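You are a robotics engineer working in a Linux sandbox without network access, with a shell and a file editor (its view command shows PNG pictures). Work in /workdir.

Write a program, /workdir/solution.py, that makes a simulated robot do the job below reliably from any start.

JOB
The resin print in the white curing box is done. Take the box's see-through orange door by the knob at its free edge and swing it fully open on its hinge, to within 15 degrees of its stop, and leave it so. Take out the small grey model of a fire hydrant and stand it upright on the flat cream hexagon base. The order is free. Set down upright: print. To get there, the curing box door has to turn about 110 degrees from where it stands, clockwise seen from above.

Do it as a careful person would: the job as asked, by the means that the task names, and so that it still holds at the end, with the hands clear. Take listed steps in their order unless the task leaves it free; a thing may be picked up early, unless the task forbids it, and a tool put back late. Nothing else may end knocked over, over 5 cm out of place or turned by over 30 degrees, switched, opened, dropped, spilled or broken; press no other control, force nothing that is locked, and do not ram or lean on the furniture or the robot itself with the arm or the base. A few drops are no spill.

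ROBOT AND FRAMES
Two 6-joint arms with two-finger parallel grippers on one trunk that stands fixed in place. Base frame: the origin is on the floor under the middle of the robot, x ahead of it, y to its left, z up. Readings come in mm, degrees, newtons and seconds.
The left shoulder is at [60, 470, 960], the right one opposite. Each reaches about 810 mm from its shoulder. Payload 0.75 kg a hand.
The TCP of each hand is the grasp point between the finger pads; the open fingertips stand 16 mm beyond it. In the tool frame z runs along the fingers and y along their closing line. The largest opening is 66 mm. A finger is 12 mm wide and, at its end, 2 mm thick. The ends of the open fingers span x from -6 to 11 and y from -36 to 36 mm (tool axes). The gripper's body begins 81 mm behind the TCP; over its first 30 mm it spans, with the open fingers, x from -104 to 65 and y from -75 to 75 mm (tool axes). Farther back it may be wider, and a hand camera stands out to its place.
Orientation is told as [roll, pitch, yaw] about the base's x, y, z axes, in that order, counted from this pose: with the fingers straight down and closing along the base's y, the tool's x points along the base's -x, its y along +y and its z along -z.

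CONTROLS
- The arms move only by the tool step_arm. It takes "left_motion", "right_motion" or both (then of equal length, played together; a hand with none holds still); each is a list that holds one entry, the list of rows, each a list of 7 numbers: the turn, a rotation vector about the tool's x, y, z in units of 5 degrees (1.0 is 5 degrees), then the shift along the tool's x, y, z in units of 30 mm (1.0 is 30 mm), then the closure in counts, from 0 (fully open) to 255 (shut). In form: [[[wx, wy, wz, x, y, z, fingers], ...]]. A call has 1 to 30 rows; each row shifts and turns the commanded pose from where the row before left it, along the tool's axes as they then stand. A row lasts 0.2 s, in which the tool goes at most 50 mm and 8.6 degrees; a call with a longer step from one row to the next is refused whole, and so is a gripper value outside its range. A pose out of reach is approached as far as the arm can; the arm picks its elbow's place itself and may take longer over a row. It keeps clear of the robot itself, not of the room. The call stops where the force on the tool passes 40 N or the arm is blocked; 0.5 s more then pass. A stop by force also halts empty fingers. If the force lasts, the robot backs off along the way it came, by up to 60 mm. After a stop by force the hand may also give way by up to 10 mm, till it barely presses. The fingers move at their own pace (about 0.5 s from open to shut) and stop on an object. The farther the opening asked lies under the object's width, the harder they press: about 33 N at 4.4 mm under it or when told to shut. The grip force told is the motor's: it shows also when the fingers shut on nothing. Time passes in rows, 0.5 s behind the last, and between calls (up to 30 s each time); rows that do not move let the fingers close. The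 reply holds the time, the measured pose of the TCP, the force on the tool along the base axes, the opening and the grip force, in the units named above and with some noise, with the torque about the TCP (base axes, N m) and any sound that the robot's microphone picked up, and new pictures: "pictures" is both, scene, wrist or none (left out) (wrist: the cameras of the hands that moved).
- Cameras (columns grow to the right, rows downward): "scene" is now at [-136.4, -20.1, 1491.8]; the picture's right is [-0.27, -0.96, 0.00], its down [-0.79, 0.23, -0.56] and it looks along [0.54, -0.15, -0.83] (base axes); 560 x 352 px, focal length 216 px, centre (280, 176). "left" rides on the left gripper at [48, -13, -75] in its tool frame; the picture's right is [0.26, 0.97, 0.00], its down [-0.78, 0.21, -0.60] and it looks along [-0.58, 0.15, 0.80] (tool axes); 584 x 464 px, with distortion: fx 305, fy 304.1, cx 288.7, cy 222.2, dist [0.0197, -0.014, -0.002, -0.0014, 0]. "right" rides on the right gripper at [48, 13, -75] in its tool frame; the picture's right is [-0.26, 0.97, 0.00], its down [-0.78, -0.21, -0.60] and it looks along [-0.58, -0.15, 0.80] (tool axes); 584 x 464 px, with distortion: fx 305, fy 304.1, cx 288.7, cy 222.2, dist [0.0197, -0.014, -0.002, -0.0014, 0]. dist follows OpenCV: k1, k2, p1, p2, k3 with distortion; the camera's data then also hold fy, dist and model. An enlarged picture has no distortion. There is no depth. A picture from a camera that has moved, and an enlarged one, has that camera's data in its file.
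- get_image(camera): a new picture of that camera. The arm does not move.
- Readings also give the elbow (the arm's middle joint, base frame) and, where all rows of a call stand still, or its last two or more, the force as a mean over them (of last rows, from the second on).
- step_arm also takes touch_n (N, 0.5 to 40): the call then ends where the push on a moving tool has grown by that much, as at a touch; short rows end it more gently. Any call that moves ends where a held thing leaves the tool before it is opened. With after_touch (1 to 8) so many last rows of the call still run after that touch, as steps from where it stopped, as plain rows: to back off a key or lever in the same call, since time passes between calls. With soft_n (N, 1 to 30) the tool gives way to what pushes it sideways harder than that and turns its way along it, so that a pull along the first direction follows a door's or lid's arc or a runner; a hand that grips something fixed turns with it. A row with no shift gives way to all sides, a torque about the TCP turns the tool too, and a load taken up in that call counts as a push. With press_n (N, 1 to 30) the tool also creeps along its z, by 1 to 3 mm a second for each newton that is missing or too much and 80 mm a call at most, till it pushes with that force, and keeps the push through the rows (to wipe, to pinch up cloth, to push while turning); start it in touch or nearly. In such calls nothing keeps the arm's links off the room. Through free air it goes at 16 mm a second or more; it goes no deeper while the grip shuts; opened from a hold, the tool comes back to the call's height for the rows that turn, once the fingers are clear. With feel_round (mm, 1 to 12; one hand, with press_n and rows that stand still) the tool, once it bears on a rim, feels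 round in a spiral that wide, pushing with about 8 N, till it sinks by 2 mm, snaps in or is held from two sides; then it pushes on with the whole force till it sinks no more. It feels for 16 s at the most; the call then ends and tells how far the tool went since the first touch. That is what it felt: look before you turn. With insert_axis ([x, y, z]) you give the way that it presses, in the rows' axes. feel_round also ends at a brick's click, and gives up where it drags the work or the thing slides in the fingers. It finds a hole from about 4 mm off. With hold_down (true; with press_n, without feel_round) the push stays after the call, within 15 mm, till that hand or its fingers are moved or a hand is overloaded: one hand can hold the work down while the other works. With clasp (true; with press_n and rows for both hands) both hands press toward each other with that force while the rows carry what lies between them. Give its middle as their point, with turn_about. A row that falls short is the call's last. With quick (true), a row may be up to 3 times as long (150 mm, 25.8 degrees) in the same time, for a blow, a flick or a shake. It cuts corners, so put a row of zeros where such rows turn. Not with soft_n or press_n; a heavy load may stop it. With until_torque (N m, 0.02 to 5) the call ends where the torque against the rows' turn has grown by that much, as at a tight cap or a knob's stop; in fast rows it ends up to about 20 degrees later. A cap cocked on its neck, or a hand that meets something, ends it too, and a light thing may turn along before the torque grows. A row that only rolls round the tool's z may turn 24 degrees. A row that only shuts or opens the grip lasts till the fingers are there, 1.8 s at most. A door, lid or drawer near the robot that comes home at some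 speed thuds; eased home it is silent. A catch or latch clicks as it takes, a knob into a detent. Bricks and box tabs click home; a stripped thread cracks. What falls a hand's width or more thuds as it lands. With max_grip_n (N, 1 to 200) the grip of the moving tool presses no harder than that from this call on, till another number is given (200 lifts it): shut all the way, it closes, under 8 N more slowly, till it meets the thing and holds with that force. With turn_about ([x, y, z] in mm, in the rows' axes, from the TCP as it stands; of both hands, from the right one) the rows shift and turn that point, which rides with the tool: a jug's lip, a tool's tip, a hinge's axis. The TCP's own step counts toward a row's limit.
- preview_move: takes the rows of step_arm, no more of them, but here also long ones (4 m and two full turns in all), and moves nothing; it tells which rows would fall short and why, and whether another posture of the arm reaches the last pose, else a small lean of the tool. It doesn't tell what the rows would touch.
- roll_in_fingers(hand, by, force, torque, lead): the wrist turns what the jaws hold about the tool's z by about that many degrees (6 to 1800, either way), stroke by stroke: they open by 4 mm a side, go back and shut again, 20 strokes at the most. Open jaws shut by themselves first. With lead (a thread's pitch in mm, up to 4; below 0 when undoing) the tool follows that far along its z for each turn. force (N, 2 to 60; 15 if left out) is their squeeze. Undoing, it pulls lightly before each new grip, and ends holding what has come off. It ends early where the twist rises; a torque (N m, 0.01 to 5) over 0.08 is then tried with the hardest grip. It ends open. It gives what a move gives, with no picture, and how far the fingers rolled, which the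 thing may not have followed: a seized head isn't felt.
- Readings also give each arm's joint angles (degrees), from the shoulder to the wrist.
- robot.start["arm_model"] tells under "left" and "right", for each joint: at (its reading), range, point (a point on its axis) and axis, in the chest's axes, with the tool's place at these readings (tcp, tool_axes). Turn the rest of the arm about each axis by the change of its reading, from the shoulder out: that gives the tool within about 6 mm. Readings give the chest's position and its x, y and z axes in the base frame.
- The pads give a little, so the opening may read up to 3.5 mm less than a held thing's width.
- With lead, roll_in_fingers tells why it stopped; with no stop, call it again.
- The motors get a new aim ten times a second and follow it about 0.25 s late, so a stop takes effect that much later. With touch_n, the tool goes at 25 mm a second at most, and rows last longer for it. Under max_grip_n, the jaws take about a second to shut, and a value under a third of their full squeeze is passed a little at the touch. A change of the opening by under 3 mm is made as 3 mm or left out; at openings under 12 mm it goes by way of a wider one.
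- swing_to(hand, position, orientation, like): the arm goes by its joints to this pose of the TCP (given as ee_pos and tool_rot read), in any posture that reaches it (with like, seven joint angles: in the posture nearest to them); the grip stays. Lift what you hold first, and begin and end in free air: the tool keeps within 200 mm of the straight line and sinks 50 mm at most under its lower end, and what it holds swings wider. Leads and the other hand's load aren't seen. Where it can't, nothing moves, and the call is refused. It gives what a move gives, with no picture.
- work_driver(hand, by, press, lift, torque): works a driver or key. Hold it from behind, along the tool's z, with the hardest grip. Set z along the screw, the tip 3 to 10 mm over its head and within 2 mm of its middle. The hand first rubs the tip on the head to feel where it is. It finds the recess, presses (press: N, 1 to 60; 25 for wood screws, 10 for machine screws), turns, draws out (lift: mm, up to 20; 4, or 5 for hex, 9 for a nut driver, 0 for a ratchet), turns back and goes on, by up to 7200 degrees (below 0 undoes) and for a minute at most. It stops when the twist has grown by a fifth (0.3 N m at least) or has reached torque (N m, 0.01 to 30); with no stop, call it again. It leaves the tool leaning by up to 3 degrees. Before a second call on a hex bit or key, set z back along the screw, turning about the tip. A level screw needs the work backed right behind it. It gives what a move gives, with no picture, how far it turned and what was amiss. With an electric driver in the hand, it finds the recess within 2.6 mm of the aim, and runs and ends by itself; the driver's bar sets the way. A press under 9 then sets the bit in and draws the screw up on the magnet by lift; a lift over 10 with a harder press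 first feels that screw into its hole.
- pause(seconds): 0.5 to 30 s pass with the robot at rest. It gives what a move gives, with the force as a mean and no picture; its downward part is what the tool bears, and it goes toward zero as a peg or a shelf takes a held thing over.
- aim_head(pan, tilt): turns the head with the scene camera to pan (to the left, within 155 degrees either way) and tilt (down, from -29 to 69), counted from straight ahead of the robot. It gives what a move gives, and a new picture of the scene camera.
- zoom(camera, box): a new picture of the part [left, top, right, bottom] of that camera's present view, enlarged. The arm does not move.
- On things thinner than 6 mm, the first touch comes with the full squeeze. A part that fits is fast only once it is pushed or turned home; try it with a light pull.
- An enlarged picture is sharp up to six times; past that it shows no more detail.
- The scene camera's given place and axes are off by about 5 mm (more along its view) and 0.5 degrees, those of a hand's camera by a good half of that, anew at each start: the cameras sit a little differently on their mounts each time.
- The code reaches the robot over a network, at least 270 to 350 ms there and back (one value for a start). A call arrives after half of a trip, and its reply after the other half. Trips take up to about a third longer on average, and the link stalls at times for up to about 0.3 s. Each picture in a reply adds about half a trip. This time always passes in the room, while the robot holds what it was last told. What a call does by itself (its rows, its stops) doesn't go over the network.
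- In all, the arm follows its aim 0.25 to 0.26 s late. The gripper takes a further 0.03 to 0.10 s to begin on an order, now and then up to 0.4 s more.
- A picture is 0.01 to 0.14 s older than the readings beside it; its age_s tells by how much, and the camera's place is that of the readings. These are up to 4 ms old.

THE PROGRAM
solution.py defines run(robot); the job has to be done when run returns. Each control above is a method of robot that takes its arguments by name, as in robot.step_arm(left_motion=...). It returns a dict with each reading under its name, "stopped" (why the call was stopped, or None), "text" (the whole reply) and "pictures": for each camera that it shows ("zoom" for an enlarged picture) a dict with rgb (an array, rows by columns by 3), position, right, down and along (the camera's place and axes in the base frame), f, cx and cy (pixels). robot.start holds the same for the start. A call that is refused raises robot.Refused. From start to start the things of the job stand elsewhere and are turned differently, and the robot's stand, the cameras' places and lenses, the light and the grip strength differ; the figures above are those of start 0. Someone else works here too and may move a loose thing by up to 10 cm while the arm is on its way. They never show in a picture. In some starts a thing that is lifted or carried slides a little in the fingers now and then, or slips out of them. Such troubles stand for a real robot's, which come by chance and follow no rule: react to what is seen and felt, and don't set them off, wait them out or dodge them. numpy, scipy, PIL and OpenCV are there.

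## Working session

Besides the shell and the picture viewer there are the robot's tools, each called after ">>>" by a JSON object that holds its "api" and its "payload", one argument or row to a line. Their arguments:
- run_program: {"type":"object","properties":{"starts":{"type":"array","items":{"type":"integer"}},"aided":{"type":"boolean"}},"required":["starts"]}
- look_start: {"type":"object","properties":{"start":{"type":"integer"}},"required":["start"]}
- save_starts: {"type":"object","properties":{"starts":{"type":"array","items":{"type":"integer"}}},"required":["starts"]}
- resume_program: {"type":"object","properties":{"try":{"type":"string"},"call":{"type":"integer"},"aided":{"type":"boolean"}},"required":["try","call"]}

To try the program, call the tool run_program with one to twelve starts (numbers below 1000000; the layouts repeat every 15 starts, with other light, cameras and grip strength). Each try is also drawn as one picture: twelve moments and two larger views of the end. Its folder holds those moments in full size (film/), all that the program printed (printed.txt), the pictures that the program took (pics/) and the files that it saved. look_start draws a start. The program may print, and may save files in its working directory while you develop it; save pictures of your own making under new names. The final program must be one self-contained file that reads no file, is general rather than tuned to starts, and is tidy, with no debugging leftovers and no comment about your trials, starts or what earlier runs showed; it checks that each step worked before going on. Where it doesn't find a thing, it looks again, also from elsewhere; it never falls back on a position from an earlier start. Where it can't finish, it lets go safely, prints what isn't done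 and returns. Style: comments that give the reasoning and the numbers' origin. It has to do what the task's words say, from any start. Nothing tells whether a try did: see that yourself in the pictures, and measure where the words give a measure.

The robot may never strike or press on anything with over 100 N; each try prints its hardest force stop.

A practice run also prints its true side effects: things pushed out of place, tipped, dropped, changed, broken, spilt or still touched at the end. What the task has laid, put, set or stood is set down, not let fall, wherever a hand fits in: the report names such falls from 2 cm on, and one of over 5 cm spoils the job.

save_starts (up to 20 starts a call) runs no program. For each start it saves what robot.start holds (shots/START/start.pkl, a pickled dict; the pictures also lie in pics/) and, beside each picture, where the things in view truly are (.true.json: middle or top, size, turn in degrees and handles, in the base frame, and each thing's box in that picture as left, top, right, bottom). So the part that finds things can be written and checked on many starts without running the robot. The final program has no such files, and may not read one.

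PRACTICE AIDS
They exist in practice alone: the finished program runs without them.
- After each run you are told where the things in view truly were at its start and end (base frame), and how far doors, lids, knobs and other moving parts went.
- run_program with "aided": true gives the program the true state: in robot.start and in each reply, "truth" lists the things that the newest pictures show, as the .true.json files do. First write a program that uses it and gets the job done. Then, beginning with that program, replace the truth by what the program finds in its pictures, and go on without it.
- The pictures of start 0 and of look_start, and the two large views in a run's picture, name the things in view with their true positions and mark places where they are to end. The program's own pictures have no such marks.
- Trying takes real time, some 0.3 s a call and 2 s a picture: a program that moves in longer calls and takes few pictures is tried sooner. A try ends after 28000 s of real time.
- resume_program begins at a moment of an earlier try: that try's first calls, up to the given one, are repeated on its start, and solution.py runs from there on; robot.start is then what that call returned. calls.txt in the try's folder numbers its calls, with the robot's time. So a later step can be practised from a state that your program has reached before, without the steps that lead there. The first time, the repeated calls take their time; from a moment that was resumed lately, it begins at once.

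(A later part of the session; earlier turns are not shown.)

```bash
cd /workdir && cat src/e_vis.py src/f_find.py
```

```text
# ---------------------------------------------------------------------------------------------
# Seeing. A shape is a list of layers, a layer a list of convex parts, a part an array of points.
# Each layer adds the outline of its parts taken together.
# ---------------------------------------------------------------------------------------------
def lathe(profile, corners=32):
    """A part turned about z from (radius, height) pairs."""
    a = np.arange(corners) * 2 * np.pi / corners
    return np.concatenate([np.c_[r * np.cos(a), r * np.sin(a), np.full(corners, z)]
                           for r, z in profile])


def cuboid(*block):
    return np.array(list(itertools.product(*np.reshape(block, (3, 2)))), float)


# The box's outline: of its lid, with the walls, and with the foot. Its edges are rounded.
BOX_TOP = cuboid(-99, 99, -99, 99, BOX_HEIGHT - 1, BOX_HEIGHT - 1)
BOX_SHAPE = [[cuboid(-99, 99, -99, 99, low, BOX_HEIGHT - 1)] for low in (CEILING + 1, FLOOR, 6)]
# The knob's frame has the door's axes and stands in the middle of its head.
KNOB_PARTS = [lathe(profile) @ turn(Y, -90).T for profile in (
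    [(9.5, -5), (11, -3.5), (11, 3.5), (9.5, 5)], [(5, -18), (5, -3)])]
DOOR_SHAPE = [[cuboid(*DOOR_BLOCKS[0])], [part + KNOB for part in KNOB_PARTS]]
BASE_TOP = lathe([(BASE_RADIUS - 1, BASE_HEIGHT)], 6)
BASE_SHAPE = [[BASE_TOP], [np.r_[lathe([(BASE_RADIUS, 0), (BASE_RADIUS, BASE_HEIGHT - 1)], 6), BASE_TOP]]]
# The chamber's frame has the box's axes and stands in the middle of the turntable's top.
CHAMBER_SHAPE = [[lathe([(PLATE_RADIUS, 0)], 64)],
                 [cuboid(-98, 92, -92, 92, FLOOR - PLATE, FLOOR - PLATE)]]
PRINT_PARTS = [lathe(profile) for profile in PRINT_PROFILES]
PRINT_SHAPE = [PRINT_PARTS, PRINT_PARTS[2:]]
# Between the fingers it is seen nearly from above, where nut and dome tell most of its lean.
# This shape's frame stands where the fingers hold it.
HELD_SHAPE = [[GRIP.to_local(part) for part in layer]
              for layer in PRINT_SHAPE + [PRINT_PARTS[3:], PRINT_PARTS[4:], [lathe([(3, 57)])]]]



def hand_parts(opening, held):
    """The two fingers and the print between them, in the tool's frame."""
    finger = np.r_[cuboid(-6, 9, 0, 3, 15, 15), cuboid(-20, 20, 3, 22, -45, -45)] + opening / 2 * Y
    return [finger, finger * [1, -1, 1], held.to_world(np.concatenate(PRINT_PARTS))]


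Fit = namedtuple("Fit", "pose quality")  # quality: the share of the outline that lies on edges


class View:
    """A picture without distortion, with its camera."""

    def __init__(self, rgb, camera, f, centre):
        self.rgb, self.camera, self.f, self.centre = rgb, camera, f, centre
        self.size = np.array(self.rgb.shape[1::-1])
        # The root evens out edges in shade and in light; blurring takes out the grain.
        self.tone = np.sqrt(cv2.GaussianBlur(self.rgb / np.float32(255), (0, 0), 1.2) + 0.01)
        gx, gy = (cv2.Sobel(self.tone, cv2.CV_32F, *order) / 8 for order in ((1, 0), (0, 1)))
        self.xx, self.xy, self.yy = (gx * gx).sum(2), (gx * gy).sum(2), (gy * gy).sum(2)

    @classmethod
    def of(cls, picture):
        axes = np.array([picture[k] for k in ("right", "down", "along")], float).T
        return cls(picture["rgb"], Pose(np.array(picture["position"], float), axes),
                   picture["f"], np.array([picture["cx"], picture["cy"]]))

    def project(self, points):
        p = self.camera.to_local(points)
        return self.centre + self.f * p[..., :2] / np.maximum(p[..., 2:], 1.0)

    def shows(self, points):
        pixels = self.project(points)
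        return ((pixels > 0) & (pixels < self.size)).all(-1)

    def pixel_size(self, point):
        return self.camera.to_local(point)[2] / self.f

    @staticmethod
    def sample(image, pixels):
        return map_coordinates(image, [pixels[..., 1] - 0.5, pixels[..., 0] - 0.5], order=1)

    def colour(self, points):
        """The median colour at these points."""
        pixels = self.project(points)
        return np.array([np.median(self.sample(self.rgb[..., c].astype(float), pixels))
                         for c in range(3)])

    def plan(self, middle, half_width, pixel):
        """The level plane through middle, as a camera far above would see it."""
        n, far = int(2 * half_width / pixel), 1e6
        row, column = (np.mgrid[:n, :n] + 0.5 - n / 2) * pixel
        source = self.project(middle + column[..., None] * X - row[..., None] * Y) - 0.5
        rgb = cv2.remap(self.rgb, source.astype(np.float32), None, cv2.INTER_LINEAR)
        return View(rgb, Pose(middle + far * Z, turn(X, 180)), far / pixel, np.full(2, n / 2))

    def hide(self, parts):
        """Drop the edges in and close to these convex parts, which are given in the base frame."""
        mask = np.zeros(self.xx.shape, np.uint8)
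        for part in parts:
            cv2.fillConvexPoly(mask, cv2.convexHull(self.project(part).astype(np.int32)), 1)
        shown = 1 - cv2.dilate(mask, np.ones((21, 21)))
        self.xx, self.xy, self.yy = self.xx * shown, self.xy * shown, self.yy * shown
        return self

    def on_plane(self, point, plane):
        """Where the line of sight through a point meets the xy plane of a frame."""
        eye, seen = plane.to_local([self.camera.at, point])
        return plane.to_world(eye + (seen - eye) * eye[2] / (eye[2] - seen[2]))

    def nearer_and_farther(self, pose, distances):
        sight = pose.at - self.camera.at
        return [pose.shifted(sight * by / length(sight)) for by in distances]

    def outline(self, shape, pose, spacing=3.0):
        """Points of the outline in the shape's frame, and their normals in the picture."""
        points, normals = [], []
        for layer in shape:
            flat = [self.project(pose.to_world(part)).astype(np.float32) for part in layer]
            hulls = [cv2.convexHull(corners, returnPoints=False)[:, 0] for corners in flat]
            for k, (part, hull) in enumerate(zip(layer, hulls)):
                ahead = np.roll(hull, -1)
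                sides = (flat[k][ahead] - flat[k][hull]).astype(float)
                ends = np.r_[0, np.cumsum(length(sides))]
                along = np.arange(spacing / 2, ends[-1], spacing)
                i = np.searchsorted(ends, along, "right") - 1
                share = ((along - ends[i]) / length(sides[i]))[:, None]
                spots = part[hull[i]] * (1 - share) + part[ahead[i]] * share
                pixels = self.project(pose.to_world(spots))
                shown = np.ones(len(spots), bool)
                for other in set(range(len(layer))) - {k}:
                    polygon = flat[other][hulls[other]]
                    shown &= np.array([cv2.pointPolygonTest(polygon, tuple(pixel), False) < 0
                                       for pixel in pixels], bool)
                points.append(spots[shown])
                normals.append((sides[i, ::-1] * (1, -1) / length(sides[i])[:, None])[shown])
        return np.concatenate(points), np.concatenate(normals)

    def search(self, shape, guesses, reach, count, blur=1.5):
        """Slide each guess across the picture by up to reach mm; the poses that match best.
        Only the edges' direction counts, so neither light nor wood grain favours a place."""
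        strength = self.xx + self.yy + 0.012 ** 2  # weaker edges than this are mostly grain
        field = cv2.GaussianBlur(np.dstack([self.xx - self.yy, 2 * self.xy]) / strength[..., None],
                                 (0, 0), blur)
        found = []
        for guess in guesses:
            points, normals = self.outline(shape, guess, 4.0)
            scale = self.pixel_size(guess.at)
            r = int(reach / scale) + 1
            padded = np.pad(field, ((2 * r, 2 * r), (2 * r, 2 * r), (0, 0)))
            score = np.zeros((2 * r + 1, 2 * r + 1), np.float32)
            for (u, v), (a, b) in zip(self.project(guess.to_world(points)).astype(int), normals):
                if -r <= u < self.size[0] + r and -r <= v < self.size[1] + r:
                    window = padded[v + r:v + 3 * r + 1, u + r:u + 3 * r + 1]
                    score += window @ np.float32([a * a - b * b, 2 * a * b]) / len(points)
            rows, columns = np.nonzero((score == cv2.dilate(score, np.ones((15, 15)))) & (score > 0))
            for k in np.argsort(-score[rows, columns])[:count]:
                shift = self.camera.axes @ [columns[k] - r, rows[k] - r, 0] * scale
                found.append((score[rows[k], columns[k]], guess.shifted(shift)))
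        return [pose for _, pose in sorted(found, key=lambda item: -item[0])[:count]]

    def nearest_edges(self, pixels, normals, reach):
        """Offsets along the normals to the best edges within reach, and where there is one."""
        steps = np.arange(-reach - 0.5, reach + 0.6, 0.5)
        spots = pixels[:, None] + normals[:, None] * steps[:, None]
        xx, xy, yy = (self.sample(image, spots) for image in (self.xx, self.xy, self.yy))
        a, b = normals[:, :1], normals[:, 1:]
        across = xx * a * a + 2 * xy * a * b + yy * b * b
        edge = np.sqrt(np.maximum(4 * across - 3 * (xx + yy), 0))  # 0 when 30 degrees askew
        before, here, after = edge[:, :-2], edge[:, 1:-1], edge[:, 2:]
        worth = np.where((here >= before) & (here > after) & (here > 0.005),
                         np.sqrt(np.minimum(here, 0.05)) * np.exp(-(steps[1:-1] / reach) ** 2), 0)
        best = np.arange(len(pixels)), worth.argmax(1)
        peak = (before - after)[best] / np.minimum((before - 2 * here + after)[best], -1e-9)
        return steps[1:-1][best[1]] + 0.25 * np.clip(peak, -1, 1), worth[best] > 0

    def fit(self, shape, guess, spread, reaches=(8, 6, 4, 3, 2, 2)):
        """Draw the outline onto the edges. Spread tells how far the guess may be off: along
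        the base's axes and about them, 0 where it is sure."""
        def placed(change):
            return Pose(guess.at + (change * spread)[:3], turn_by((change * spread)[3:]) @ guess.axes)

        change = np.zeros(6)
        for reach in reaches:
            points, normals = self.outline(shape, placed(change))
            pixels = self.project(placed(change).to_world(points))
            offsets, found = self.nearest_edges(pixels, normals, reach)
            slopes = np.stack([((self.project(placed(change + nudge).to_world(points)) - pixels)
                                * normals).sum(1) * 100 for nudge in np.eye(6) / 100], 1)
            step = np.zeros(6)
            for _ in range(5):  # least squares that let go of points on other things' edges
                weighted = slopes.T * found / (1 + ((offsets - slopes @ step) * 4 / reach) ** 2)
                step = np.linalg.solve(weighted @ slopes + np.eye(6), weighted @ offsets - change)
            change = change + step
        in_view = np.sum(self.shows(placed(change).to_world(points)))
        on_edges = np.sum(found & (np.abs(offsets - slopes @ step) < 1.2))
        return Fit(placed(change), on_edges / max(in_view, len(points) * 0.6))


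def best_of(fits, least):
    return max((fit for fit in fits if fit.quality >= least), key=lambda f: f.quality, default=None)



# ---------------------------------------------------------------------------------------------
# Finding the things. Each finder gives None where it is not sure.
# ---------------------------------------------------------------------------------------------
def orangeness(rgb):
    """Near 1 where the door has taken the blue out of the light, 0 on grey."""
    rgb = np.asarray(rgb, float)
    return np.clip((rgb[..., 0] - rgb[..., 2]) / (rgb[..., 0] + 12), 0, 1)


def find_box(view, middle, reach):
    """The shut box within reach of a point on the table: a square lid with the orange door on
    one of the sides that face the camera."""
    plan = view.plan(middle + BOX_HEIGHT * Z, reach + 150, 3.0)
    guesses = [Pose(middle, turn(Z, yaw)) for yaw in range(0, 90, 5)]
    fit = best_of([view.fit(BOX_SHAPE, guess, np.array([15, 15, 20, 0, 0, 3]))
                   for guess in plan.search([[BOX_TOP]], guesses, reach, 4)], 0.45)
    if fit is None:
        return None
    face = block_points((-104, -104, -80, 80, 80, 210))
    sides = [Pose(fit.pose.at, fit.pose.axes @ turn(Z, yaw)) for yaw in (0, 90, 180, 270)]
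    seen = [(view.colour(side.to_world(face)), side) for side in sides
            if side.to_local(view.camera.at)[0] < -BOX_HALF]
    colour, box = min(seen, key=lambda item: item[0][2])  # the door lets the least blue through
    return box if orangeness(colour) > 0.15 else None


def refind_box(view, box, reach):
    """The box within reach of where it was, whatever its door does."""
    fit = best_of([view.fit(BOX_SHAPE, Pose(view.on_plane(guess.at, box), box.axes), np.array([10, 10, 10, 0, 0, 3]))
                   for guess in view.search(BOX_SHAPE, [box], reach, 3)], 0.45)
    return fit and fit.pose


def find_door(view, box):
    """The door's angle, from the edges of what is orange; others are the box's own."""
    orange = np.repeat(255 * orangeness(view.rgb)[..., None] ** 3, 3, 2).astype(np.uint8)
    view = View(orange, view.camera, view.f, view.centre)
    doors = [door_pose(box, angle) for angle in np.arange(-2, DOOR_STOP + 4)]
    fit = best_of([view.fit(DOOR_SHAPE[:1], door, np.array([1, 1, 1, 0, 0, 2]), (4, 3, 2))
                   for door in view.search(DOOR_SHAPE[:1], doors, 2, 3)], 0.35)
    return fit and -bearing(box.axes.T @ fit.pose.axes[:, 0])


def find_knob(view, knob, reach):
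    guesses = view.nearer_and_farther(knob, range(-30, 31, 10))
    fit = best_of([view.fit([KNOB_PARTS], guess, np.array([15, 15, 15, 3, 3, 3]))
                   for guess in view.search([KNOB_PARTS], guesses, reach, 6, 2)], 0.68)
    return fit and Pose(fit.pose.at, knob.axes)


def find_base(view, middle, reach, doubt, lean):
    """The hexagon within reach of a point on the table. The camera's height over the table is
    known to doubt mm, and its tilt to lean degrees."""
    fits = []
    for rise in np.linspace(-doubt, doubt, 5 if doubt > 0.05 * length(middle - view.camera.at) else 1):
        spot = middle + rise * Z
        plan = view.plan(spot + BASE_HEIGHT * Z, reach + BASE_RADIUS, 1.5)
        guesses = [Pose(spot, turn(Z, yaw)) for yaw in range(0, 60, 6)]
        fits += [view.fit(BASE_SHAPE, guess, np.array([8, 8, doubt, lean, lean, 5]), (12, 8, 6, 4, 3, 2, 2))
                 for guess in plan.search([[BASE_TOP]], guesses, reach, 2)]

    def is_cream(fit):
        red, green, blue = view.colour(fit.pose.to_world(lathe([(30, BASE_HEIGHT)])))
        return green > 90 and 0.6 * red < blue < 1.1 * red

    fit = best_of(filter(is_cream, fits), 0.4)
    return fit and fit.pose


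def find_chamber(view, box, doubt, lean):
    """The box as a hand camera sees it, from its turntable and the edges of its floor."""
    chamber = Pose(box.to_world(PLATE * Z), box.axes)
    guesses = view.nearer_and_farther(chamber, np.linspace(-doubt, doubt, 5))
    spread = np.array([doubt, doubt, doubt, lean, lean, lean]) / 2
    fit = best_of([view.fit(CHAMBER_SHAPE, guess, spread, (20, 16, 12, 8, 6, 4, 3, 2, 2))
                   for guess in view.search(CHAMBER_SHAPE[:1], guesses, 2 * doubt, 3, 3)], 0.25)
    return fit and Pose(fit.pose.to_world(-PLATE * Z), fit.pose.axes)


def find_print(view, ground, reach):
    """The print standing on the xy plane of ground, within reach of its origin."""
    steps = np.arange(-(reach // 20), reach // 20 + 1) * 20.0
    guesses = [Pose(ground.to_world([x, y, 0]), ground.axes)
               for x in steps for y in steps if np.hypot(x, y) <= reach + 10]
    fit = best_of([view.fit(PRINT_SHAPE, Pose(view.on_plane(guess.at, ground), ground.axes),
                            np.array([4, 4, 1, 0.5, 0.5, 0]))
                   for guess in view.search(PRINT_SHAPE, guesses, 16, 4)], 0.4)
    return fit and fit.pose


def find_held(view, foot, tool):
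    """The print between the fingers, where it may have slid, swung about their closing line or
    been pushed askew. A fit away from the guess has to be clearly better than one at it."""
    def fit(pose):
        return view.fit(HELD_SHAPE, pose, np.full(6, 2.0), (12, 8, 6, 4, 3, 2, 2))

    guess, closing, others = foot.times(GRIP), tool.axes[:, 1], []
    turns = ([angle * closing for angle in range(-32, 33, 8)]
             + [angle * np.cross(closing, foot.axes[:, 2]) for angle in (-20, -10, 10, 20)])
    same = fit(guess)
    for vector in turns if same.quality < 0.62 else ():
        poses = [Pose(guess.at, turn_by(vector) @ guess.axes)]
        for reach, distances in ((16, (-4, 0, 4, 8, 12)), (3, (-2, 0, 2))):  # anew, for parallax
            poses = poses and view.search(HELD_SHAPE, view.nearer_and_farther(poses[0], distances), reach, 1, 2.5)
        others += map(fit, poses)
    best = best_of(others, max(same.quality + 0.08, 0.5)) or best_of([same], 0.35)
    return best and best.pose.times(GRIP.inverse())


def find_loose(view, ground, reach):
    """The print, standing or lying, on the xy plane of ground within reach of its origin."""
    steps = np.arange(-(reach // 70), reach // 70 + 1) * 70.0
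    attitudes = [ORIGIN] + [Pose(np.zeros(3), turn(Z, yaw)).times(LYING) for yaw in range(0, 360, 15)]
    guesses = [ground.times(attitude.shifted([x, y, 0]))
               for x in steps for y in steps for attitude in attitudes]
    fits = []
    for guess in view.search(PRINT_SHAPE, [g for g in guesses if view.shows(g.at)], 45, 16):
        level = ground.shifted((0 if stands(guess) else LYING.at[2]) * Z)
        spread = np.array([5, 5, 8, 2, 2, 0] if stands(guess) else [5, 5, 8, 3, 3, 6])
        fits.append(view.fit(PRINT_SHAPE, Pose(view.on_plane(guess.at, level), guess.axes), spread,
                             (10, 8, 6, 4, 3, 2, 2)))
    fit = best_of(fits, 0.45)
    return fit and fit.pose


def refind_loose(view, foot, reach):
    """The same print from close by, where its size tells its distance."""
    guesses = view.nearer_and_farther(foot.times(GRIP), np.linspace(-0.7, 0.7, 7) * reach)
    fit = best_of([view.fit(HELD_SHAPE, guess, np.array([6, 6, 6, 3, 3, 5]), (12, 8, 6, 4, 3, 2, 2))
                   for guess in view.search(HELD_SHAPE, guesses, reach, 5, 2.5)], 0.4)
    return fit and fit.pose.times(GRIP.inverse())


def find_base_under(view, base):
    """The hexagon under the held print, which with the fingers hides three quarters of its rim."""
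    fit = best_of([view.fit([[BASE_TOP]], guess, np.array([4, 4, 3, 1, 1, 1.5]))
                   for guess in view.search([[BASE_TOP]], [base], 25, 4, 2.5)], 0.16)
    return fit and fit.pose
```

```bash
cd /workdir && cat src/g_arm.py; cat src/dev.py src/dev2.py; cat ev.sh
```

```text
# ---------------------------------------------------------------------------------------------
# Moving.
# ---------------------------------------------------------------------------------------------
STRETCHED = 48  # an elbow angle; the arm is straight at 11


def usual_lag(q):
    """Reading less command of each joint after rising (row 0) and after falling (row 1). The
    shoulder's friction and sag grow with the arm's reach; all were measured in free moves."""
    reach = length((forward("right", q)[1] - SHOULDER["right"])[:2])
    return np.array([[-0.2, 0.0015 * reach - 0.9, -0.15, -0.25, -0.1, -0.25],
                     [0.2, 0.0065 * reach - 0.8, 0.8, 0.25, 0.4, 0.25]])


def unhurried(path):
    """The path without its first joints, in steps that the arm can take: 10 degrees of the
    forearm's roll, and on a stretched arm, where friction reads as 30 N or more and speed adds
    to it, 1.5 degrees of the elbow."""
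    for a, b in zip(path, path[1:]):
        elbow = abs(b[2] - a[2]) / 1.5 if min(a[2], b[2]) < STRETCHED else 0
        yield from np.linspace(a, b, int(max(elbow, abs(b[3] - a[3]) / 10)) + 2)[1:]


class Arm:
    """One arm. Friction leaves each joint behind its command, on the side that it came from, by
    up to 3 degrees (3 cm at the tool). That lag is added to the commands and learnt further from
    every free move, which brings the reading to within about 3 mm."""

    def __init__(self, robot, side):
        self.robot, self.side, self.reply = robot, side, robot.start
        self.command = self.tool
        self.closure = 0
        self.extra_lag = np.zeros((2, 6))

    def reading(self, name):
        return np.array(self.reply[f"{self.side}_{name}"], float)

    @property
    def tool(self):
        axes = Rotation.from_euler("xyz", self.reading("tool_rot"), degrees=True).as_matrix()
        return Pose(self.reading("ee_pos"), axes @ FINGERS_DOWN)

    @property
    def joints(self):
        told = np.delete(self.reading("joint angles"), 2) * JOINT_SIGNS[self.side]
        return joint_path(self.side, [self.tool], told)[0]

    @property
    def lag(self):
        lag = self.joints - joint_path(self.side, [self.command], self.joints)[0]
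        limit = np.array([1.5, 4, 3, 0.7, 0.7, 0.7])
        return np.clip(lag, -limit, limit)

    @property
    def holds(self):
        """Knob and print are at least 20 mm wide, and the pads give by 3.5."""
        return bool(self.closure) and self.reading("opening") > 14

    def play(self, rows):
        self.reply = self.robot.step_arm(**{f"{self.side}_motion": [np.array(rows, float).tolist()]})

    def follow(self, path, row=25.0, free=True, trust=1.0, resumptions=3):
        """Go through these joints in rows of at most so many mm. Free: it touches nothing.
        Trust is the share of a change in lag that is allowed for."""
        q, first_lag, recent = self.joints, self.lag, np.zeros(6)
        commands, aims, lag = [self.command], [q], first_lag
        for goal in unhurried([q, *path]):
            # A joint that is to move by under 0.2 degrees gets only a part of its lag.
            share = np.minimum(np.abs(goal - q) / 0.2, 1)
            expected = usual_lag(goal) + self.extra_lag
            lag = lag + share * (trust * np.where(goal > q, *expected) + (1 - trust) * first_lag - lag)
            commands += line(commands[-1], forward(self.side, goal - lag)[0], row)
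            aims += [goal] * (len(commands) - len(aims))
            recent, q = 0.7 * recent + goal - q, goal
        rows = [[*(turn_of(a.axes.T @ b.axes) / 5), *(a.to_local(b.at) / 30), self.closure]
                for a, b in zip(commands, commands[1:] + commands[-1:])]
        for first in range(0, len(rows), 30):
            self.play(rows[first:first + 30])
            self.command = commands[min(first + 30, len(commands) - 1)]
            reached = np.argmin(length((np.array(aims) - self.joints) * [1, 1, 1, 0.1, 1, 0.1]))
            if self.reply["stopped"]:
                # After a stop the motors just bear the arm's weight where it is.
                self.command = forward(self.side, self.joints - expected.mean(0))[0]
                # Drawing in a stretched arm, friction alone can trip the force stop; and a thing
                # that has only slid in the fingers is still held.
                slid = "left the tool" in self.reply["stopped"] and self.holds
                if resumptions and (slid or self.joints[2] < min(STRETCHED, q[2])):
                    return self.follow(aims[reached:], row, free, trust, resumptions - 1)
                raise Trouble(f"the {self.side} arm {self.reply['stopped']}")
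            if "out of reach" in self.reply["text"]:  # such a row ends the call
                self.command = commands[reached]
                if length(forward(self.side, q)[0].at - self.tool.at) > 10:
                    raise Trouble(f"the {self.side} arm fell short")
                return
        if free and trust == 1 and q[2] > STRETCHED:
            self.extra_lag += 0.5 * (self.lag - expected) * [recent > 0.4, recent < -0.4]

    def move(self, *stations, step=12.0, **options):
        """Straight lines through the stations, at step mm a row."""
        poses = [self.tool]
        for station in stations:
            poses += line(poses[-1], station, step)
        self.follow(joint_path(self.side, poses[1:], self.joints), **options)

    def settle(self, pose, within=3.0):
        """A move that is made once more if it ends too far off."""
        self.move(pose, step=8.0)
        if length(self.tool.at - pose.at) > within:
            self.move(pose, step=8.0)

    def creep_up(self, pose):
        """A small rise, which the shoulder's lag could make threefold: approached from below."""
        for _ in range(6):
            self.move(pose, trust=0.55)
            if self.tool.at[2] > pose.at[2] - 2:
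                return

    def grip(self, closure):
        self.closure = closure
        self.play([[0, 0, 0, 0, 0, 0, closure]] * 2)
        return float(self.reading("opening"))

    def park(self, things=()):
        """Clear of the things, then up, then home."""
        if np.abs(self.joints - parked(self.side, self.joints)).max() < 3:
            return
        path = way_clear(self.side, self.joints, things)
        high = raised(self.side, path[-1])
        self.follow(path + joint_line(path[-1], high) + joint_line(high, parked(self.side, high), 4), row=44)

    def set_out(self, q, things):
        """From the parked posture to q, the way that it would leave. The wrist is set first, far
        from everything, because swing_to takes a way of its own."""
        path = way_clear(self.side, q, things)[::-1]
        home, high = parked(self.side, path[0]), raised(self.side, path[0])
        pose = forward(self.side, home)[0]
        angles = Rotation.from_matrix(pose.axes @ FINGERS_DOWN).as_euler("xyz", degrees=True)
        self.reply = self.robot.swing_to(
            hand=self.side, position=pose.at.tolist(), orientation=angles.tolist(),
            like=np.insert(home * JOINT_SIGNS[self.side], 2, 0).tolist())
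        self.command = pose
        if np.abs(self.joints - home).max() > 15:
            raise Trouble(f"the {self.side} arm did not take the planned posture")
        self.follow(joint_line(home, high, 4) + joint_line(high, path[0]) + path[1:] + [q], row=44)

    def go(self, q, things):
        """To q the short way if that is free, else by way of the parked posture."""
        path = joint_line(self.joints, q)
        if joint_room(path) > -3 and clearance(self.side, path[::2], things) > 20:
            self.follow(path, row=30)
        else:
            self.park(things)
            self.set_out(q, things)

# ======================= development only =======================
import pickle, traceback, sys, time
np.set_printoptions(precision=1, suppress=True, linewidth=200)
LOG=[]; TRUTH={}; LAST={}; Q=[]; NC=[0]
def P(*a): OUT.write(' '.join(map(str,a))+'\n'); OUT.flush()
OUT=open('dev.txt','w')
class Rec:
    def __init__(s,robot):
        s._r=robot; s.start=robot.start; s.Refused=robot.Refused; s._note(robot.start)
    def _note(s,r):
        for o in r.get('truth',[]) or []:
            old=TRUTH.get(o['name']); TRUTH[o['name']]=o
            if 'curing box' in TRUTH and o['name'] in ('curing box','bare hexagon base') or 'hydrant' in o['name']:
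                if old is None or length(np.subtract(old['centre'],o['centre']))>3 or old.get('tilt')!=o.get('tilt'):
                    b=TRUTH.get('curing box'); loc=b and Pose(np.array([*b['centre'][:2],760.]),turn(Z,b['yaw'])).to_local(o['centre'])
                    P('   TRUE',o['name'][:12],o['centre'],loc,'tilt',o.get('tilt'),'yaw',o.get('yaw'))
    def __getattr__(s,name):
        f=getattr(s._r,name)
        def g(**kw):
            r=f(**kw); s._note(r); NC[0]+=1
            if name=='zoom':
                LOG.append(dict(tag=sys._getframe(2).f_code.co_name,n=NC[0],cam=kw['camera'],pic=dict(r['pictures']['zoom']),truth=dict(TRUTH),now=r.get('truth'),arms=dict(LAST),calls=[]))
            elif 'time_s' in r: LAST.update({k:v for k,v in r.items() if k not in('pictures','truth','text')})
            if r.get('stopped'): P('   STOPPED',name,r['stopped'])
            for l in r['text'].splitlines():
                if name in('step_arm','swing_to','pause') and ('reach' in l or not l.startswith(('left','right','time_s','chest','head','stop'))): P('   TEXT',l[:200])
            return r
        return g
_follow=Arm.follow
def follow(self,path,**kw):
    try: _follow(self,path,**kw)
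    finally:
        g=forward(self.side,path[-1])[0]
        P(f"  {self.side[0]} #{NC[0]} t={self.reply['time_s']}",self.tool.at,'err',self.tool.at-g.at,turn_of(self.tool.axes@g.axes.T),'F',np.round(self.reading('wrist_force')).astype(int),'q',np.round(self.joints).astype(int),'op',self.reading('opening'))
Arm.follow=follow
_best_of=best_of
def best_of(fits,least):
    fits=list(fits); Q[:]=sorted([round(float(f.quality),2) for f in fits])[::-1][:3]; return _best_of(fits,least)
def plain(x): return ('pose',x.at,x.axes) if isinstance(x,Pose) else x
def traced(name):
    f=globals()[name]
    def g(view,*a):
        r=f(view,*a); LOG[-1]['calls'].append((name,[plain(x) for x in a],plain(r),list(Q)))
        g0=a[0]
        if not isinstance(r,Pose): d=r
        elif isinstance(g0,Pose): d=f"{r.at} moved {r.at-g0.at} {turn_of(r.axes@g0.axes.T)}"
        else: d=f"{r.at} moved {r.at-g0} up {np.degrees(r.axes[:2,2])}"
        if isinstance(r,Pose) and 'loose' in name: d+=f" centre {r.to_world(28*Z)} axis {r.axes[:,2]*100}"
        P(f'[{len(LOG)-1}]',name,Q,d); return r
    globals()[name]=g
for n in [n for n in list(globals()) if n.startswith(('find_','refind_'))]: traced(n)
def att(p): z=p.axes[:,2]; return f"{p.at} head {bearing(z):.0f} tilt {-np.degrees(np.arcsin(z[2])):.0f} camtop {p.axes[2,0]>0}"
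def short(name,r,a):
    if not r: return r
    if name=='plan_carry': return r[0]
    if name=='plan_pick': return att(r[0])+f" foot towards {bearing(-a[0].axes[:,2]):.0f} stands {stands(a[0])} q {np.round(r[1])}"
    if name=='plan_aside': return att(r[0])+f" foot towards {bearing(-r[0].times(a[1]).axes[:,2]):.0f} q {np.round(r[1][-1])}"
    if name=='plan_reach': return att(r[0])+f' q {np.round(r[1])}'
    return str(r).split('array')[0][:150]
def shown(name):
    f=globals()[name]
    def g(*a):
        t=time.process_time(); r=f(*a); P(name,short(name,r,a),round(time.process_time()-t,1)); return r
    globals()[name]=g
for n in [n for n in list(globals()) if n.startswith('plan_') and n!='plan_view']: shown(n)
_run=run
_print=print
def print(*a): P('PRINT',*a); _print(*a)
def run(robot):
    try: _run(Rec(robot))
    finally: pickle.dump(LOG,open('log.pkl','wb'))

# ---- drill: drop the print somewhere again and again
def rounds(job,robot):
    for k in range(ROUNDS):
        try:
            if job.work(): return k
        except (Trouble, robot.Refused) as t: P('PRINT Trouble',t); job.look(TAKER, job.taker.tool.at, 1000)
def _run(robot):
    job=Job(robot); rng=np.random.default_rng()
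    for ep in range(EPISODES):
        t0=job.taker.reply['time_s']; k=rounds(job,robot); P('PRINT EPISODE',ep,'rounds',k,'time',round(job.taker.reply['time_s']-t0)); _print('episode',ep,k)
        if k is None or ep==EPISODES-1: break
        try:
            arm=job.taker; o=TRUTH['hydrant print']
            if not job.pick_up(Pose(np.array(o['centre'])-28*Z,np.eye(3))): P('PRINT drill: not seen'); continue
            for _ in range(200):
                spot=job.chamber.to_world([rng.uniform(-165,-130),rng.uniform(job.box.to_local(job.base.at)[1],30),rng.uniform(58,66)])
                roll=rng.choice([0,1,1,1,1])*rng.choice([-1,1])*rng.uniform(60,180)
                end=Pose(spot,hand_axes(bearing(spot-SHOULDER[TAKER])+rng.uniform(-70,70),48,180+roll))
                way=joint_line(arm.joints,postures(TAKER,end)[rng.integers(2)],4)
                pl=np.array([forward(TAKER,j)[0].at for j in way])
                if joint_room(way)>0 and clearance(TAKER,way[::2],job.things)>15 and distance(pl,job.things[1:])>33 and job.chamber.to_local(pl)[:,0].min()>-200 and length((spot-job.base.at)[:2])>70: break
            else: P('PRINT drill: no place')
            arm.follow(way); P('PRINT drill: drop, roll',round(roll)); arm.grip(0); job.held=None; arm.move(arm.tool.backed(50))
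        except Trouble as t: P('PRINT drill trouble',t)
EPISODES=4
# events of the given runs
for r in "$@"; do echo "== $r"; grep -hE "TRUE|TEXT|STOPPED|PRINT|plan_reach|plan_pick|plan_aside|] find_loose|None" $r/dev.txt | grep -v "find_print.*None" | sed 's/, array.*//' | cut -c1-170; done
```

```bash
cd /workdir && cat src/h_job.py
```

```text
# ---------------------------------------------------------------------------------------------
# The job.
# ---------------------------------------------------------------------------------------------
TABLE = 760.0  # a work table's usual height; the box's size in the picture then tells the true one
DOOR_AIM = DOOR_STOP - 4  # short of the stop, against which the hand would drag the loose box
DOOR_ENOUGH = DOOR_STOP - 11  # the job allows 15 degrees, and the measure is good to about 3
OFF_CENTRE = 19.0  # up to this, all of the print's foot is on the hexagon
ROUNDS = 9  # two do the job and check it; a slip costs up to three more


class Job:
    def __init__(self, robot):
        self.robot = robot
        self.arms = {side: Arm(robot, side) for side in SHOULDER}
        self.taker = self.arms[TAKER]
        self.lenses = {name: View.of(picture) for name, picture in robot.start["pictures"].items()}
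        self.mounts = {side: arm.tool.inverse().times(self.lenses[side].camera)
                       for side, arm in self.arms.items()}
        self.box = self.base = None  # as the head sees them
        self.chamber = None  # the box as the taking hand last saw it
        self.way_back = []  # stations in the box's frame, while that hand is inside
        self.angle = 0.0  # of the door
        self.held = None  # the print's pose in the tool's frame
        self.standing = False

    def work(self):
        """Look at how things stand and do what is missing; True if nothing was."""
        self.clear_hands()
        self.survey()
        self.open_door()
        self.find_base()
        if self.check_standing():
            return True
        self.take_print()
        if can_stand(self.held):
            self.set_down()
        return False

    def clear_hands(self):
        """From any state: put down what is held, let go, back off and park. The print is tried
        only once, so that a second call lets it go where it is."""
        held, self.held = self.held, None
        if held:
            self.leave_box()
            if self.taker.holds:
                self.release(self.carry_aside(held))
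        for arm in self.arms.values():
            if arm.closure:
                arm.grip(0)
                if not (held or self.way_back):
                    arm.move(arm.tool.backed(KNOB_STANDOFF))
        self.leave_box()
        for arm in self.arms.values():
            arm.park(obstacles(self.box, self.angle) if self.box else ())

    @property
    def felt_base(self):
        """The base as the taking hand would read it, by how it reads the box."""
        return self.base.shifted(self.chamber.to_world(PLATE * Z) - self.box.to_world(PLATE * Z))

    @property
    def things(self):
        return obstacles(self.chamber, self.angle, self.felt_base)

    # --- Looking ---

    def look(self, camera, point, half_height):
        """An enlarged picture round a point. It is sharper and better exposed than a plain one."""
        lens = self.lenses[camera]
        if camera in self.arms:
            lens.camera = self.arms[camera].tool.times(self.mounts[camera])
        half = lens.size * min(half_height / max(lens.pixel_size(point), 1e-3) / lens.size[1], 0.5)
        middle = np.clip(lens.project(point), half, lens.size - half)
        window = np.round(np.r_[middle - half, middle + half]).astype(int).tolist()
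        return View.of(self.robot.zoom(camera=camera, box=window)["pictures"]["zoom"])

    def sweep(self):
        """Wide views of the table, each with its middle: straight ahead first, then to the sides."""
        for pan in (0, -30, 30, -60, 60):
            self.lenses["scene"] = View.of(self.robot.aim_head(pan=pan, tilt=44)["pictures"]["scene"])
            middle = turn(Z, pan) @ [570, -80, self.box.at[2] if self.box else TABLE]
            yield self.look("scene", middle + 70 * Z, 330), middle

    def survey(self):
        """The box and its door. Where the door's edges do not show, the angle stays as it was:
        0 from the orange face by which the box is found, later as the hand has felt it."""
        self.box = self.box or next(filter(None, (find_box(*seen, 300) for seen in self.sweep())), None)
        if self.box is None:
            raise Trouble("the curing box is not to be seen")
        for half_height, reach in ((230, 30), (300, 120)):
            view = self.look("scene", self.box.to_world([-100, 20, 130]), half_height)
            self.box = refind_box(view, self.box, reach) or self.box
            angle = find_door(view, self.box)
            if angle is not None:
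                self.angle = max(angle, 0.0)
                return

    def find_base(self):
        for view, middle in self.sweep():
            rough = find_base(view, middle, 380, 5, 0)
            if rough:
                self.base = find_base(self.look("scene", rough.at, 90), rough.at, 30, 5, 0) or rough
                return
        raise Trouble("the hexagon base is not to be seen")

    def check_standing(self):
        top = top_of(self.base)
        foot = find_print(self.look("scene", top.at + 20 * Z, 90), top, 20)
        self.standing = bool(foot) and length(top.to_local(foot.at)[:2]) < OFF_CENTRE
        return self.standing

    # --- The door ---

    def open_door(self):
        """No one grip suits the whole arc, so the knob is taken anew about halfway."""
        for _ in range(4):
            if self.angle >= DOOR_ENOUGH:
                return
            goals = (52, 40, 30) if self.angle < 20 else (DOOR_AIM, DOOR_AIM - 4, self.angle + 25)
            swing = next(filter(None, (plan_swing(self.box, self.angle, min(goal, DOOR_AIM))
                                       for goal in goals)), None)
            if swing is None:
                raise Trouble("no hand reaches the knob")
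            arm = self.arms[swing.side]
            arm.set_out(swing.joints, obstacles(self.box, self.angle))
            self.take_knob(arm, swing)
            self.swing_door(arm, swing)
            self.clear_hands()
            self.survey()
        if self.angle < DOOR_ENOUGH:
            raise Trouble("the door does not open")

    def take_knob(self, arm, swing):
        grip = knob_grip(self.box, self.angle, swing.tilt, swing.twist)
        knob = Pose(grip.at, door_pose(self.box, self.angle).axes)
        for back in (25, 0, 0, 0):
            knob = (find_knob(self.look(arm.side, knob.at, 55), knob, 40)
                    or find_knob(self.look(arm.side, knob.at, 90), knob, 70))
            if knob is None:
                raise Trouble("the hand does not see the knob")
            if length(knob.at - arm.tool.at) < 4:
                break
            arm.move(Pose(knob.at, grip.axes).backed(back))
        if not 14 < arm.grip(255) < 25:  # the head is 22 mm wide, and the pads give by 3.5
            raise Trouble("the fingers missed the knob")

    def swing_door(self, arm, swing):
        """Along the arc in short parts. Each starts from where the door has drawn the soft arm,
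        so no strain builds up that could shift the box."""
        def grip(angle):
            return knob_grip(self.box, angle, swing.tilt, swing.twist)

        misreading = arm.tool.at - grip(self.angle).at
        for _ in range(8):
            knob = self.box.to_local(arm.tool.at - misreading) - HINGE
            self.angle = wrap(bearing(KNOB) - bearing(knob))
            left = swing.goal - self.angle
            if left < 3:
                break
            off = arm.tool.at - grip(self.angle).at
            part = np.linspace(0, left / np.ceil(left / 20), 7)[1:]
            arc = [grip(self.angle + more).shifted(off) for more in part]
            arm.follow(joint_path(arm.side, arc, arm.joints), free=False)
            if arm.reading("opening") < 8:
                raise Trouble("the knob slipped out")

    # --- Taking the print ---

    def take_print(self):
        """Ends with the print in the fingers, clear of the box."""
        self.chamber = self.box
        if not (self.take_from_box() or self.take_from_table()):
            raise Trouble("the print is not to be seen")

    def peek(self):
        """The print in the box, from up to three places."""
        for left in (-10, 25, -50):
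            self.taker.go(plan_view(peek_poses(self.chamber, left), self.things), self.things)
            view = self.look(TAKER, self.chamber.to_world([-10, 0, PLATE + 15]), 110)
            box = find_chamber(view, self.chamber, 25, 5)
            if box:
                self.chamber = box
                foot = find_print(view, Pose(box.to_world(PLATE * Z), box.axes), 65)
                if foot:
                    return foot
        return None

    def take_from_box(self):
        """False if the print is not in there."""
        for _ in range(4):
            foot = self.peek()
            if foot is None:
                return False
            plan = plan_reach(self.chamber, self.angle, foot)
            if plan is None:
                raise Trouble("the hand does not fit in where the print stands")
            grip, outside = plan
            self.taker.go(outside, self.things)
            if self.reach_in(self.chamber.to_local(foot.at), grip):
                self.bring_out()
                return True
            print("The print is not where it stood; backing out to look again.")
            self.leave_box()
        raise Trouble("the print could not be taken")

    def reach_in(self, planned, grip):
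        """In by short steps with a look after each, and grip; False if the print has moved."""
        arm, spot = self.taker, planned
        stations = way_out(ORIGIN, grip.shifted(planned))
        steps = through(stations[:1:-1], 45)[1:] + [stations[0]] * 2
        self.way_back = stations[2:]
        for step in [None] + steps:
            if step:
                arm.settle(within_reach(self.chamber.times(step.shifted(spot - planned))))
            view = self.look(TAKER, self.chamber.to_world(spot + [-15, 0, 10]), 80)
            box = self.chamber = find_chamber(view, self.chamber, 8, 2) or self.chamber
            foot = find_print(view, Pose(box.to_world(spot), box.axes), 0)
            if foot:
                spot = box.to_local(foot.at)
            if length(spot - planned) > 8 or not foot and view.shows(box.to_world(spot + 45 * Z)):
                return False
        if length((box.to_local(arm.tool.at) - spot)[:2]) > 14:  # the fingertips reach 16 to 19
            raise Trouble("the fingers do not get to the print")
        self.grip_print(Pose(box.to_world(spot), box.axes))
        return True

    def grip_print(self, foot):
        self.taker.grip(255)
        if not self.taker.holds:
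            raise Trouble("the fingers missed the print")
        held = self.taker.tool.inverse().times(foot)
        self.held = held.shifted(-held.to_world(GRIP.at)[1] * Y)  # the pads have centred it
        self.check_hold()

    def bring_out(self):
        stations = way_out(self.chamber, self.taker.tool)
        self.taker.creep_up(stations[1])
        self.taker.move(*stations[2:], step=8.0)
        self.way_back = []
        self.check_hold()

    def leave_box(self):
        if self.way_back:
            depth = self.chamber.to_local(self.taker.tool.at)[0]
            stations = [pose for pose in self.way_back[:-1] if pose.at[0] < depth] + self.way_back[-1:]
            self.taker.move(*map(self.chamber.times, stations), step=8.0)
            self.way_back = []

    def check_hold(self):
        """The print may have slid in the fingers; its place in them is measured anew."""
        arm = self.taker
        if not arm.holds:
            raise Trouble("the print has slipped out")
        guess = arm.tool.times(self.held)
        seen = find_held(self.look(TAKER, guess.to_world(35 * Z), 42), guess, arm.tool)
        if seen:
            self.held = arm.tool.inverse().times(seen)

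    # --- Taking it off the table ---

    def take_from_table(self):
        """Search its way from the box to the base; False if it is not there."""
        for spot in np.linspace(self.chamber.to_world([STRIP + 15, 10, 0]), self.felt_base.at, 3):
            self.taker.go(plan_view(overlook_poses(spot), self.things), self.things)
            foot = find_loose(self.look(TAKER, spot, 130), Pose(spot, self.chamber.axes), 140)
            foot = foot and refind_loose(self.look(TAKER, foot.to_world(GRIP.at), 55), foot, 20)
            if foot and self.pick_up(foot):
                return True
        return False

    def pick_up(self, foot):
        """Down to it with a look before each step, grip and lift; False if it has moved."""
        arm = self.taker
        # The base is low and light: it is kept clear of only where there is a choice.
        plan = plan_pick(foot, self.things) or plan_pick(foot, self.things[:-1])
        if plan is None:
            raise Trouble("the hand does not fit in where the print has come to rest")
        grip, standoff = plan
        planned = foot.to_world(GRIP.at)
        arm.go(standoff, self.things)
        for back, reach in ((50, 25), (20, 12), (0, 10), (0, 10)):
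            seen = refind_loose(self.look(TAKER, foot.to_world(GRIP.at), 45 + reach), foot, reach)
            if seen is None and back > 0:
                arm.move(grip.backed(PICK_STANDOFF))
                return False
            foot = seen or foot
            arm.settle(within_reach(grip.shifted(foot.to_world(GRIP.at) - planned).backed(back)))
        self.grip_print(foot)
        self.lift()
        if can_stand(self.held) and not stands(foot):
            self.carry_aside(self.held)
        self.check_hold()
        return True

    def lift(self):
        """Back along the fingers till the print hangs clear of the table and the base."""
        tool = self.taker.tool
        missing = 60 - self.chamber.to_local(tool.at)[2]
        if missing > 3:
            self.taker.move(tool.backed(min(missing / abs(tool.axes[2, 2]), 60)), step=8.0)

    def carry_aside(self, held):
        """To over a free spot, or else stay; gives the tool's pose for resting the print there."""
        arm = self.taker
        self.lift()
        plan = plan_aside(self.chamber, held, arm.joints, self.things)
        if plan is None:
            below = self.chamber.to_world(self.chamber.to_local(arm.tool.at) * [1, 1, 0])
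            return resting_pose(below, arm.tool.axes, held)
        arm.follow(plan[1], row=20)
        return plan[0]

    # --- Setting it down ---

    def look_past_hand(self, point, half_height):
        parts = hand_parts(self.taker.reading("opening"), self.held)
        return self.look(TAKER, point, half_height).hide(map(self.taker.tool.to_world, parts))

    def set_down(self):
        arm, base = self.taker, self.felt_base
        for attempt in range(5):
            plan = plan_carry(self.chamber, self.angle, top_of(base), self.held, arm.joints)
            if plan is None:
                raise Trouble("the hand does not reach the base")
            (heading, way), held = plan, self.held
            arm.follow(way, row=20)
            self.check_hold()
            seen = find_base(self.look_past_hand(base.at, 130), base.at, 130, 20, 3)
            if seen is None:
                self.find_base()
                base = self.felt_base
                continue
            moved, base = length(seen.at - base.at), seen
            if moved > 35 or length(self.held.at - held.at) > 8:
                continue  # the rest of the plan no longer holds
            arm.move(setting_pose(top_of(base), self.held, heading).shifted(CARRY * Z))
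            arm.settle(setting_pose(top_of(base), self.held, heading).shifted(14 * Z))
            self.check_hold()
            under = find_base_under(self.look_past_hand(top_of(base).at, 70), base)
            if under or attempt > 1:  # by then it has twice been seen there from beside
                base = base.shifted(((under or base).at - base.at) * [1, 1, 0])
                self.release(setting_pose(top_of(base), self.held, heading))
                return
        raise Trouble("the hand does not find the base")

    def release(self, end):
        """Down to end and on in short steps till the hand stays behind; let go and back off."""
        arm = self.taker
        arm.move(end.shifted(10 * Z), step=8.0)
        with contextlib.suppress(Trouble):  # a stop is a touch as well
            for depth in range(2, 21, 3):
                arm.move(end.shifted(-depth * Z), step=4.0, free=False)
                if arm.tool.at[2] - end.at[2] + depth > 2:
                    break
        arm.grip(0)
        self.held = None
        arm.move(arm.tool.backed(60), step=8.0)


def top_of(base):
    """Its top with x ahead: which corner of the hexagon points where is of no matter."""
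    return Pose(base.to_world(BASE_HEIGHT * Z), base.axes @ turn(Z, -bearing(base.axes[:, 0])))


def run(robot):
    job = Job(robot)
    for _ in range(ROUNDS):
        try:
            if job.work():
                print("The door is open, and the print stands on the base.")
                return
        except (Trouble, robot.Refused) as trouble:
            print(f"Trouble: {trouble}.")
    for _ in range(3):
        with contextlib.suppress(Trouble, robot.Refused):
            job.clear_hands()
            break
    if job.angle < DOOR_ENOUGH:
        print(f"Not done: the door is open by only about {job.angle:.0f} degrees.")
    if not job.standing:
        print("Not done: the print has not been seen standing on the base.")
```

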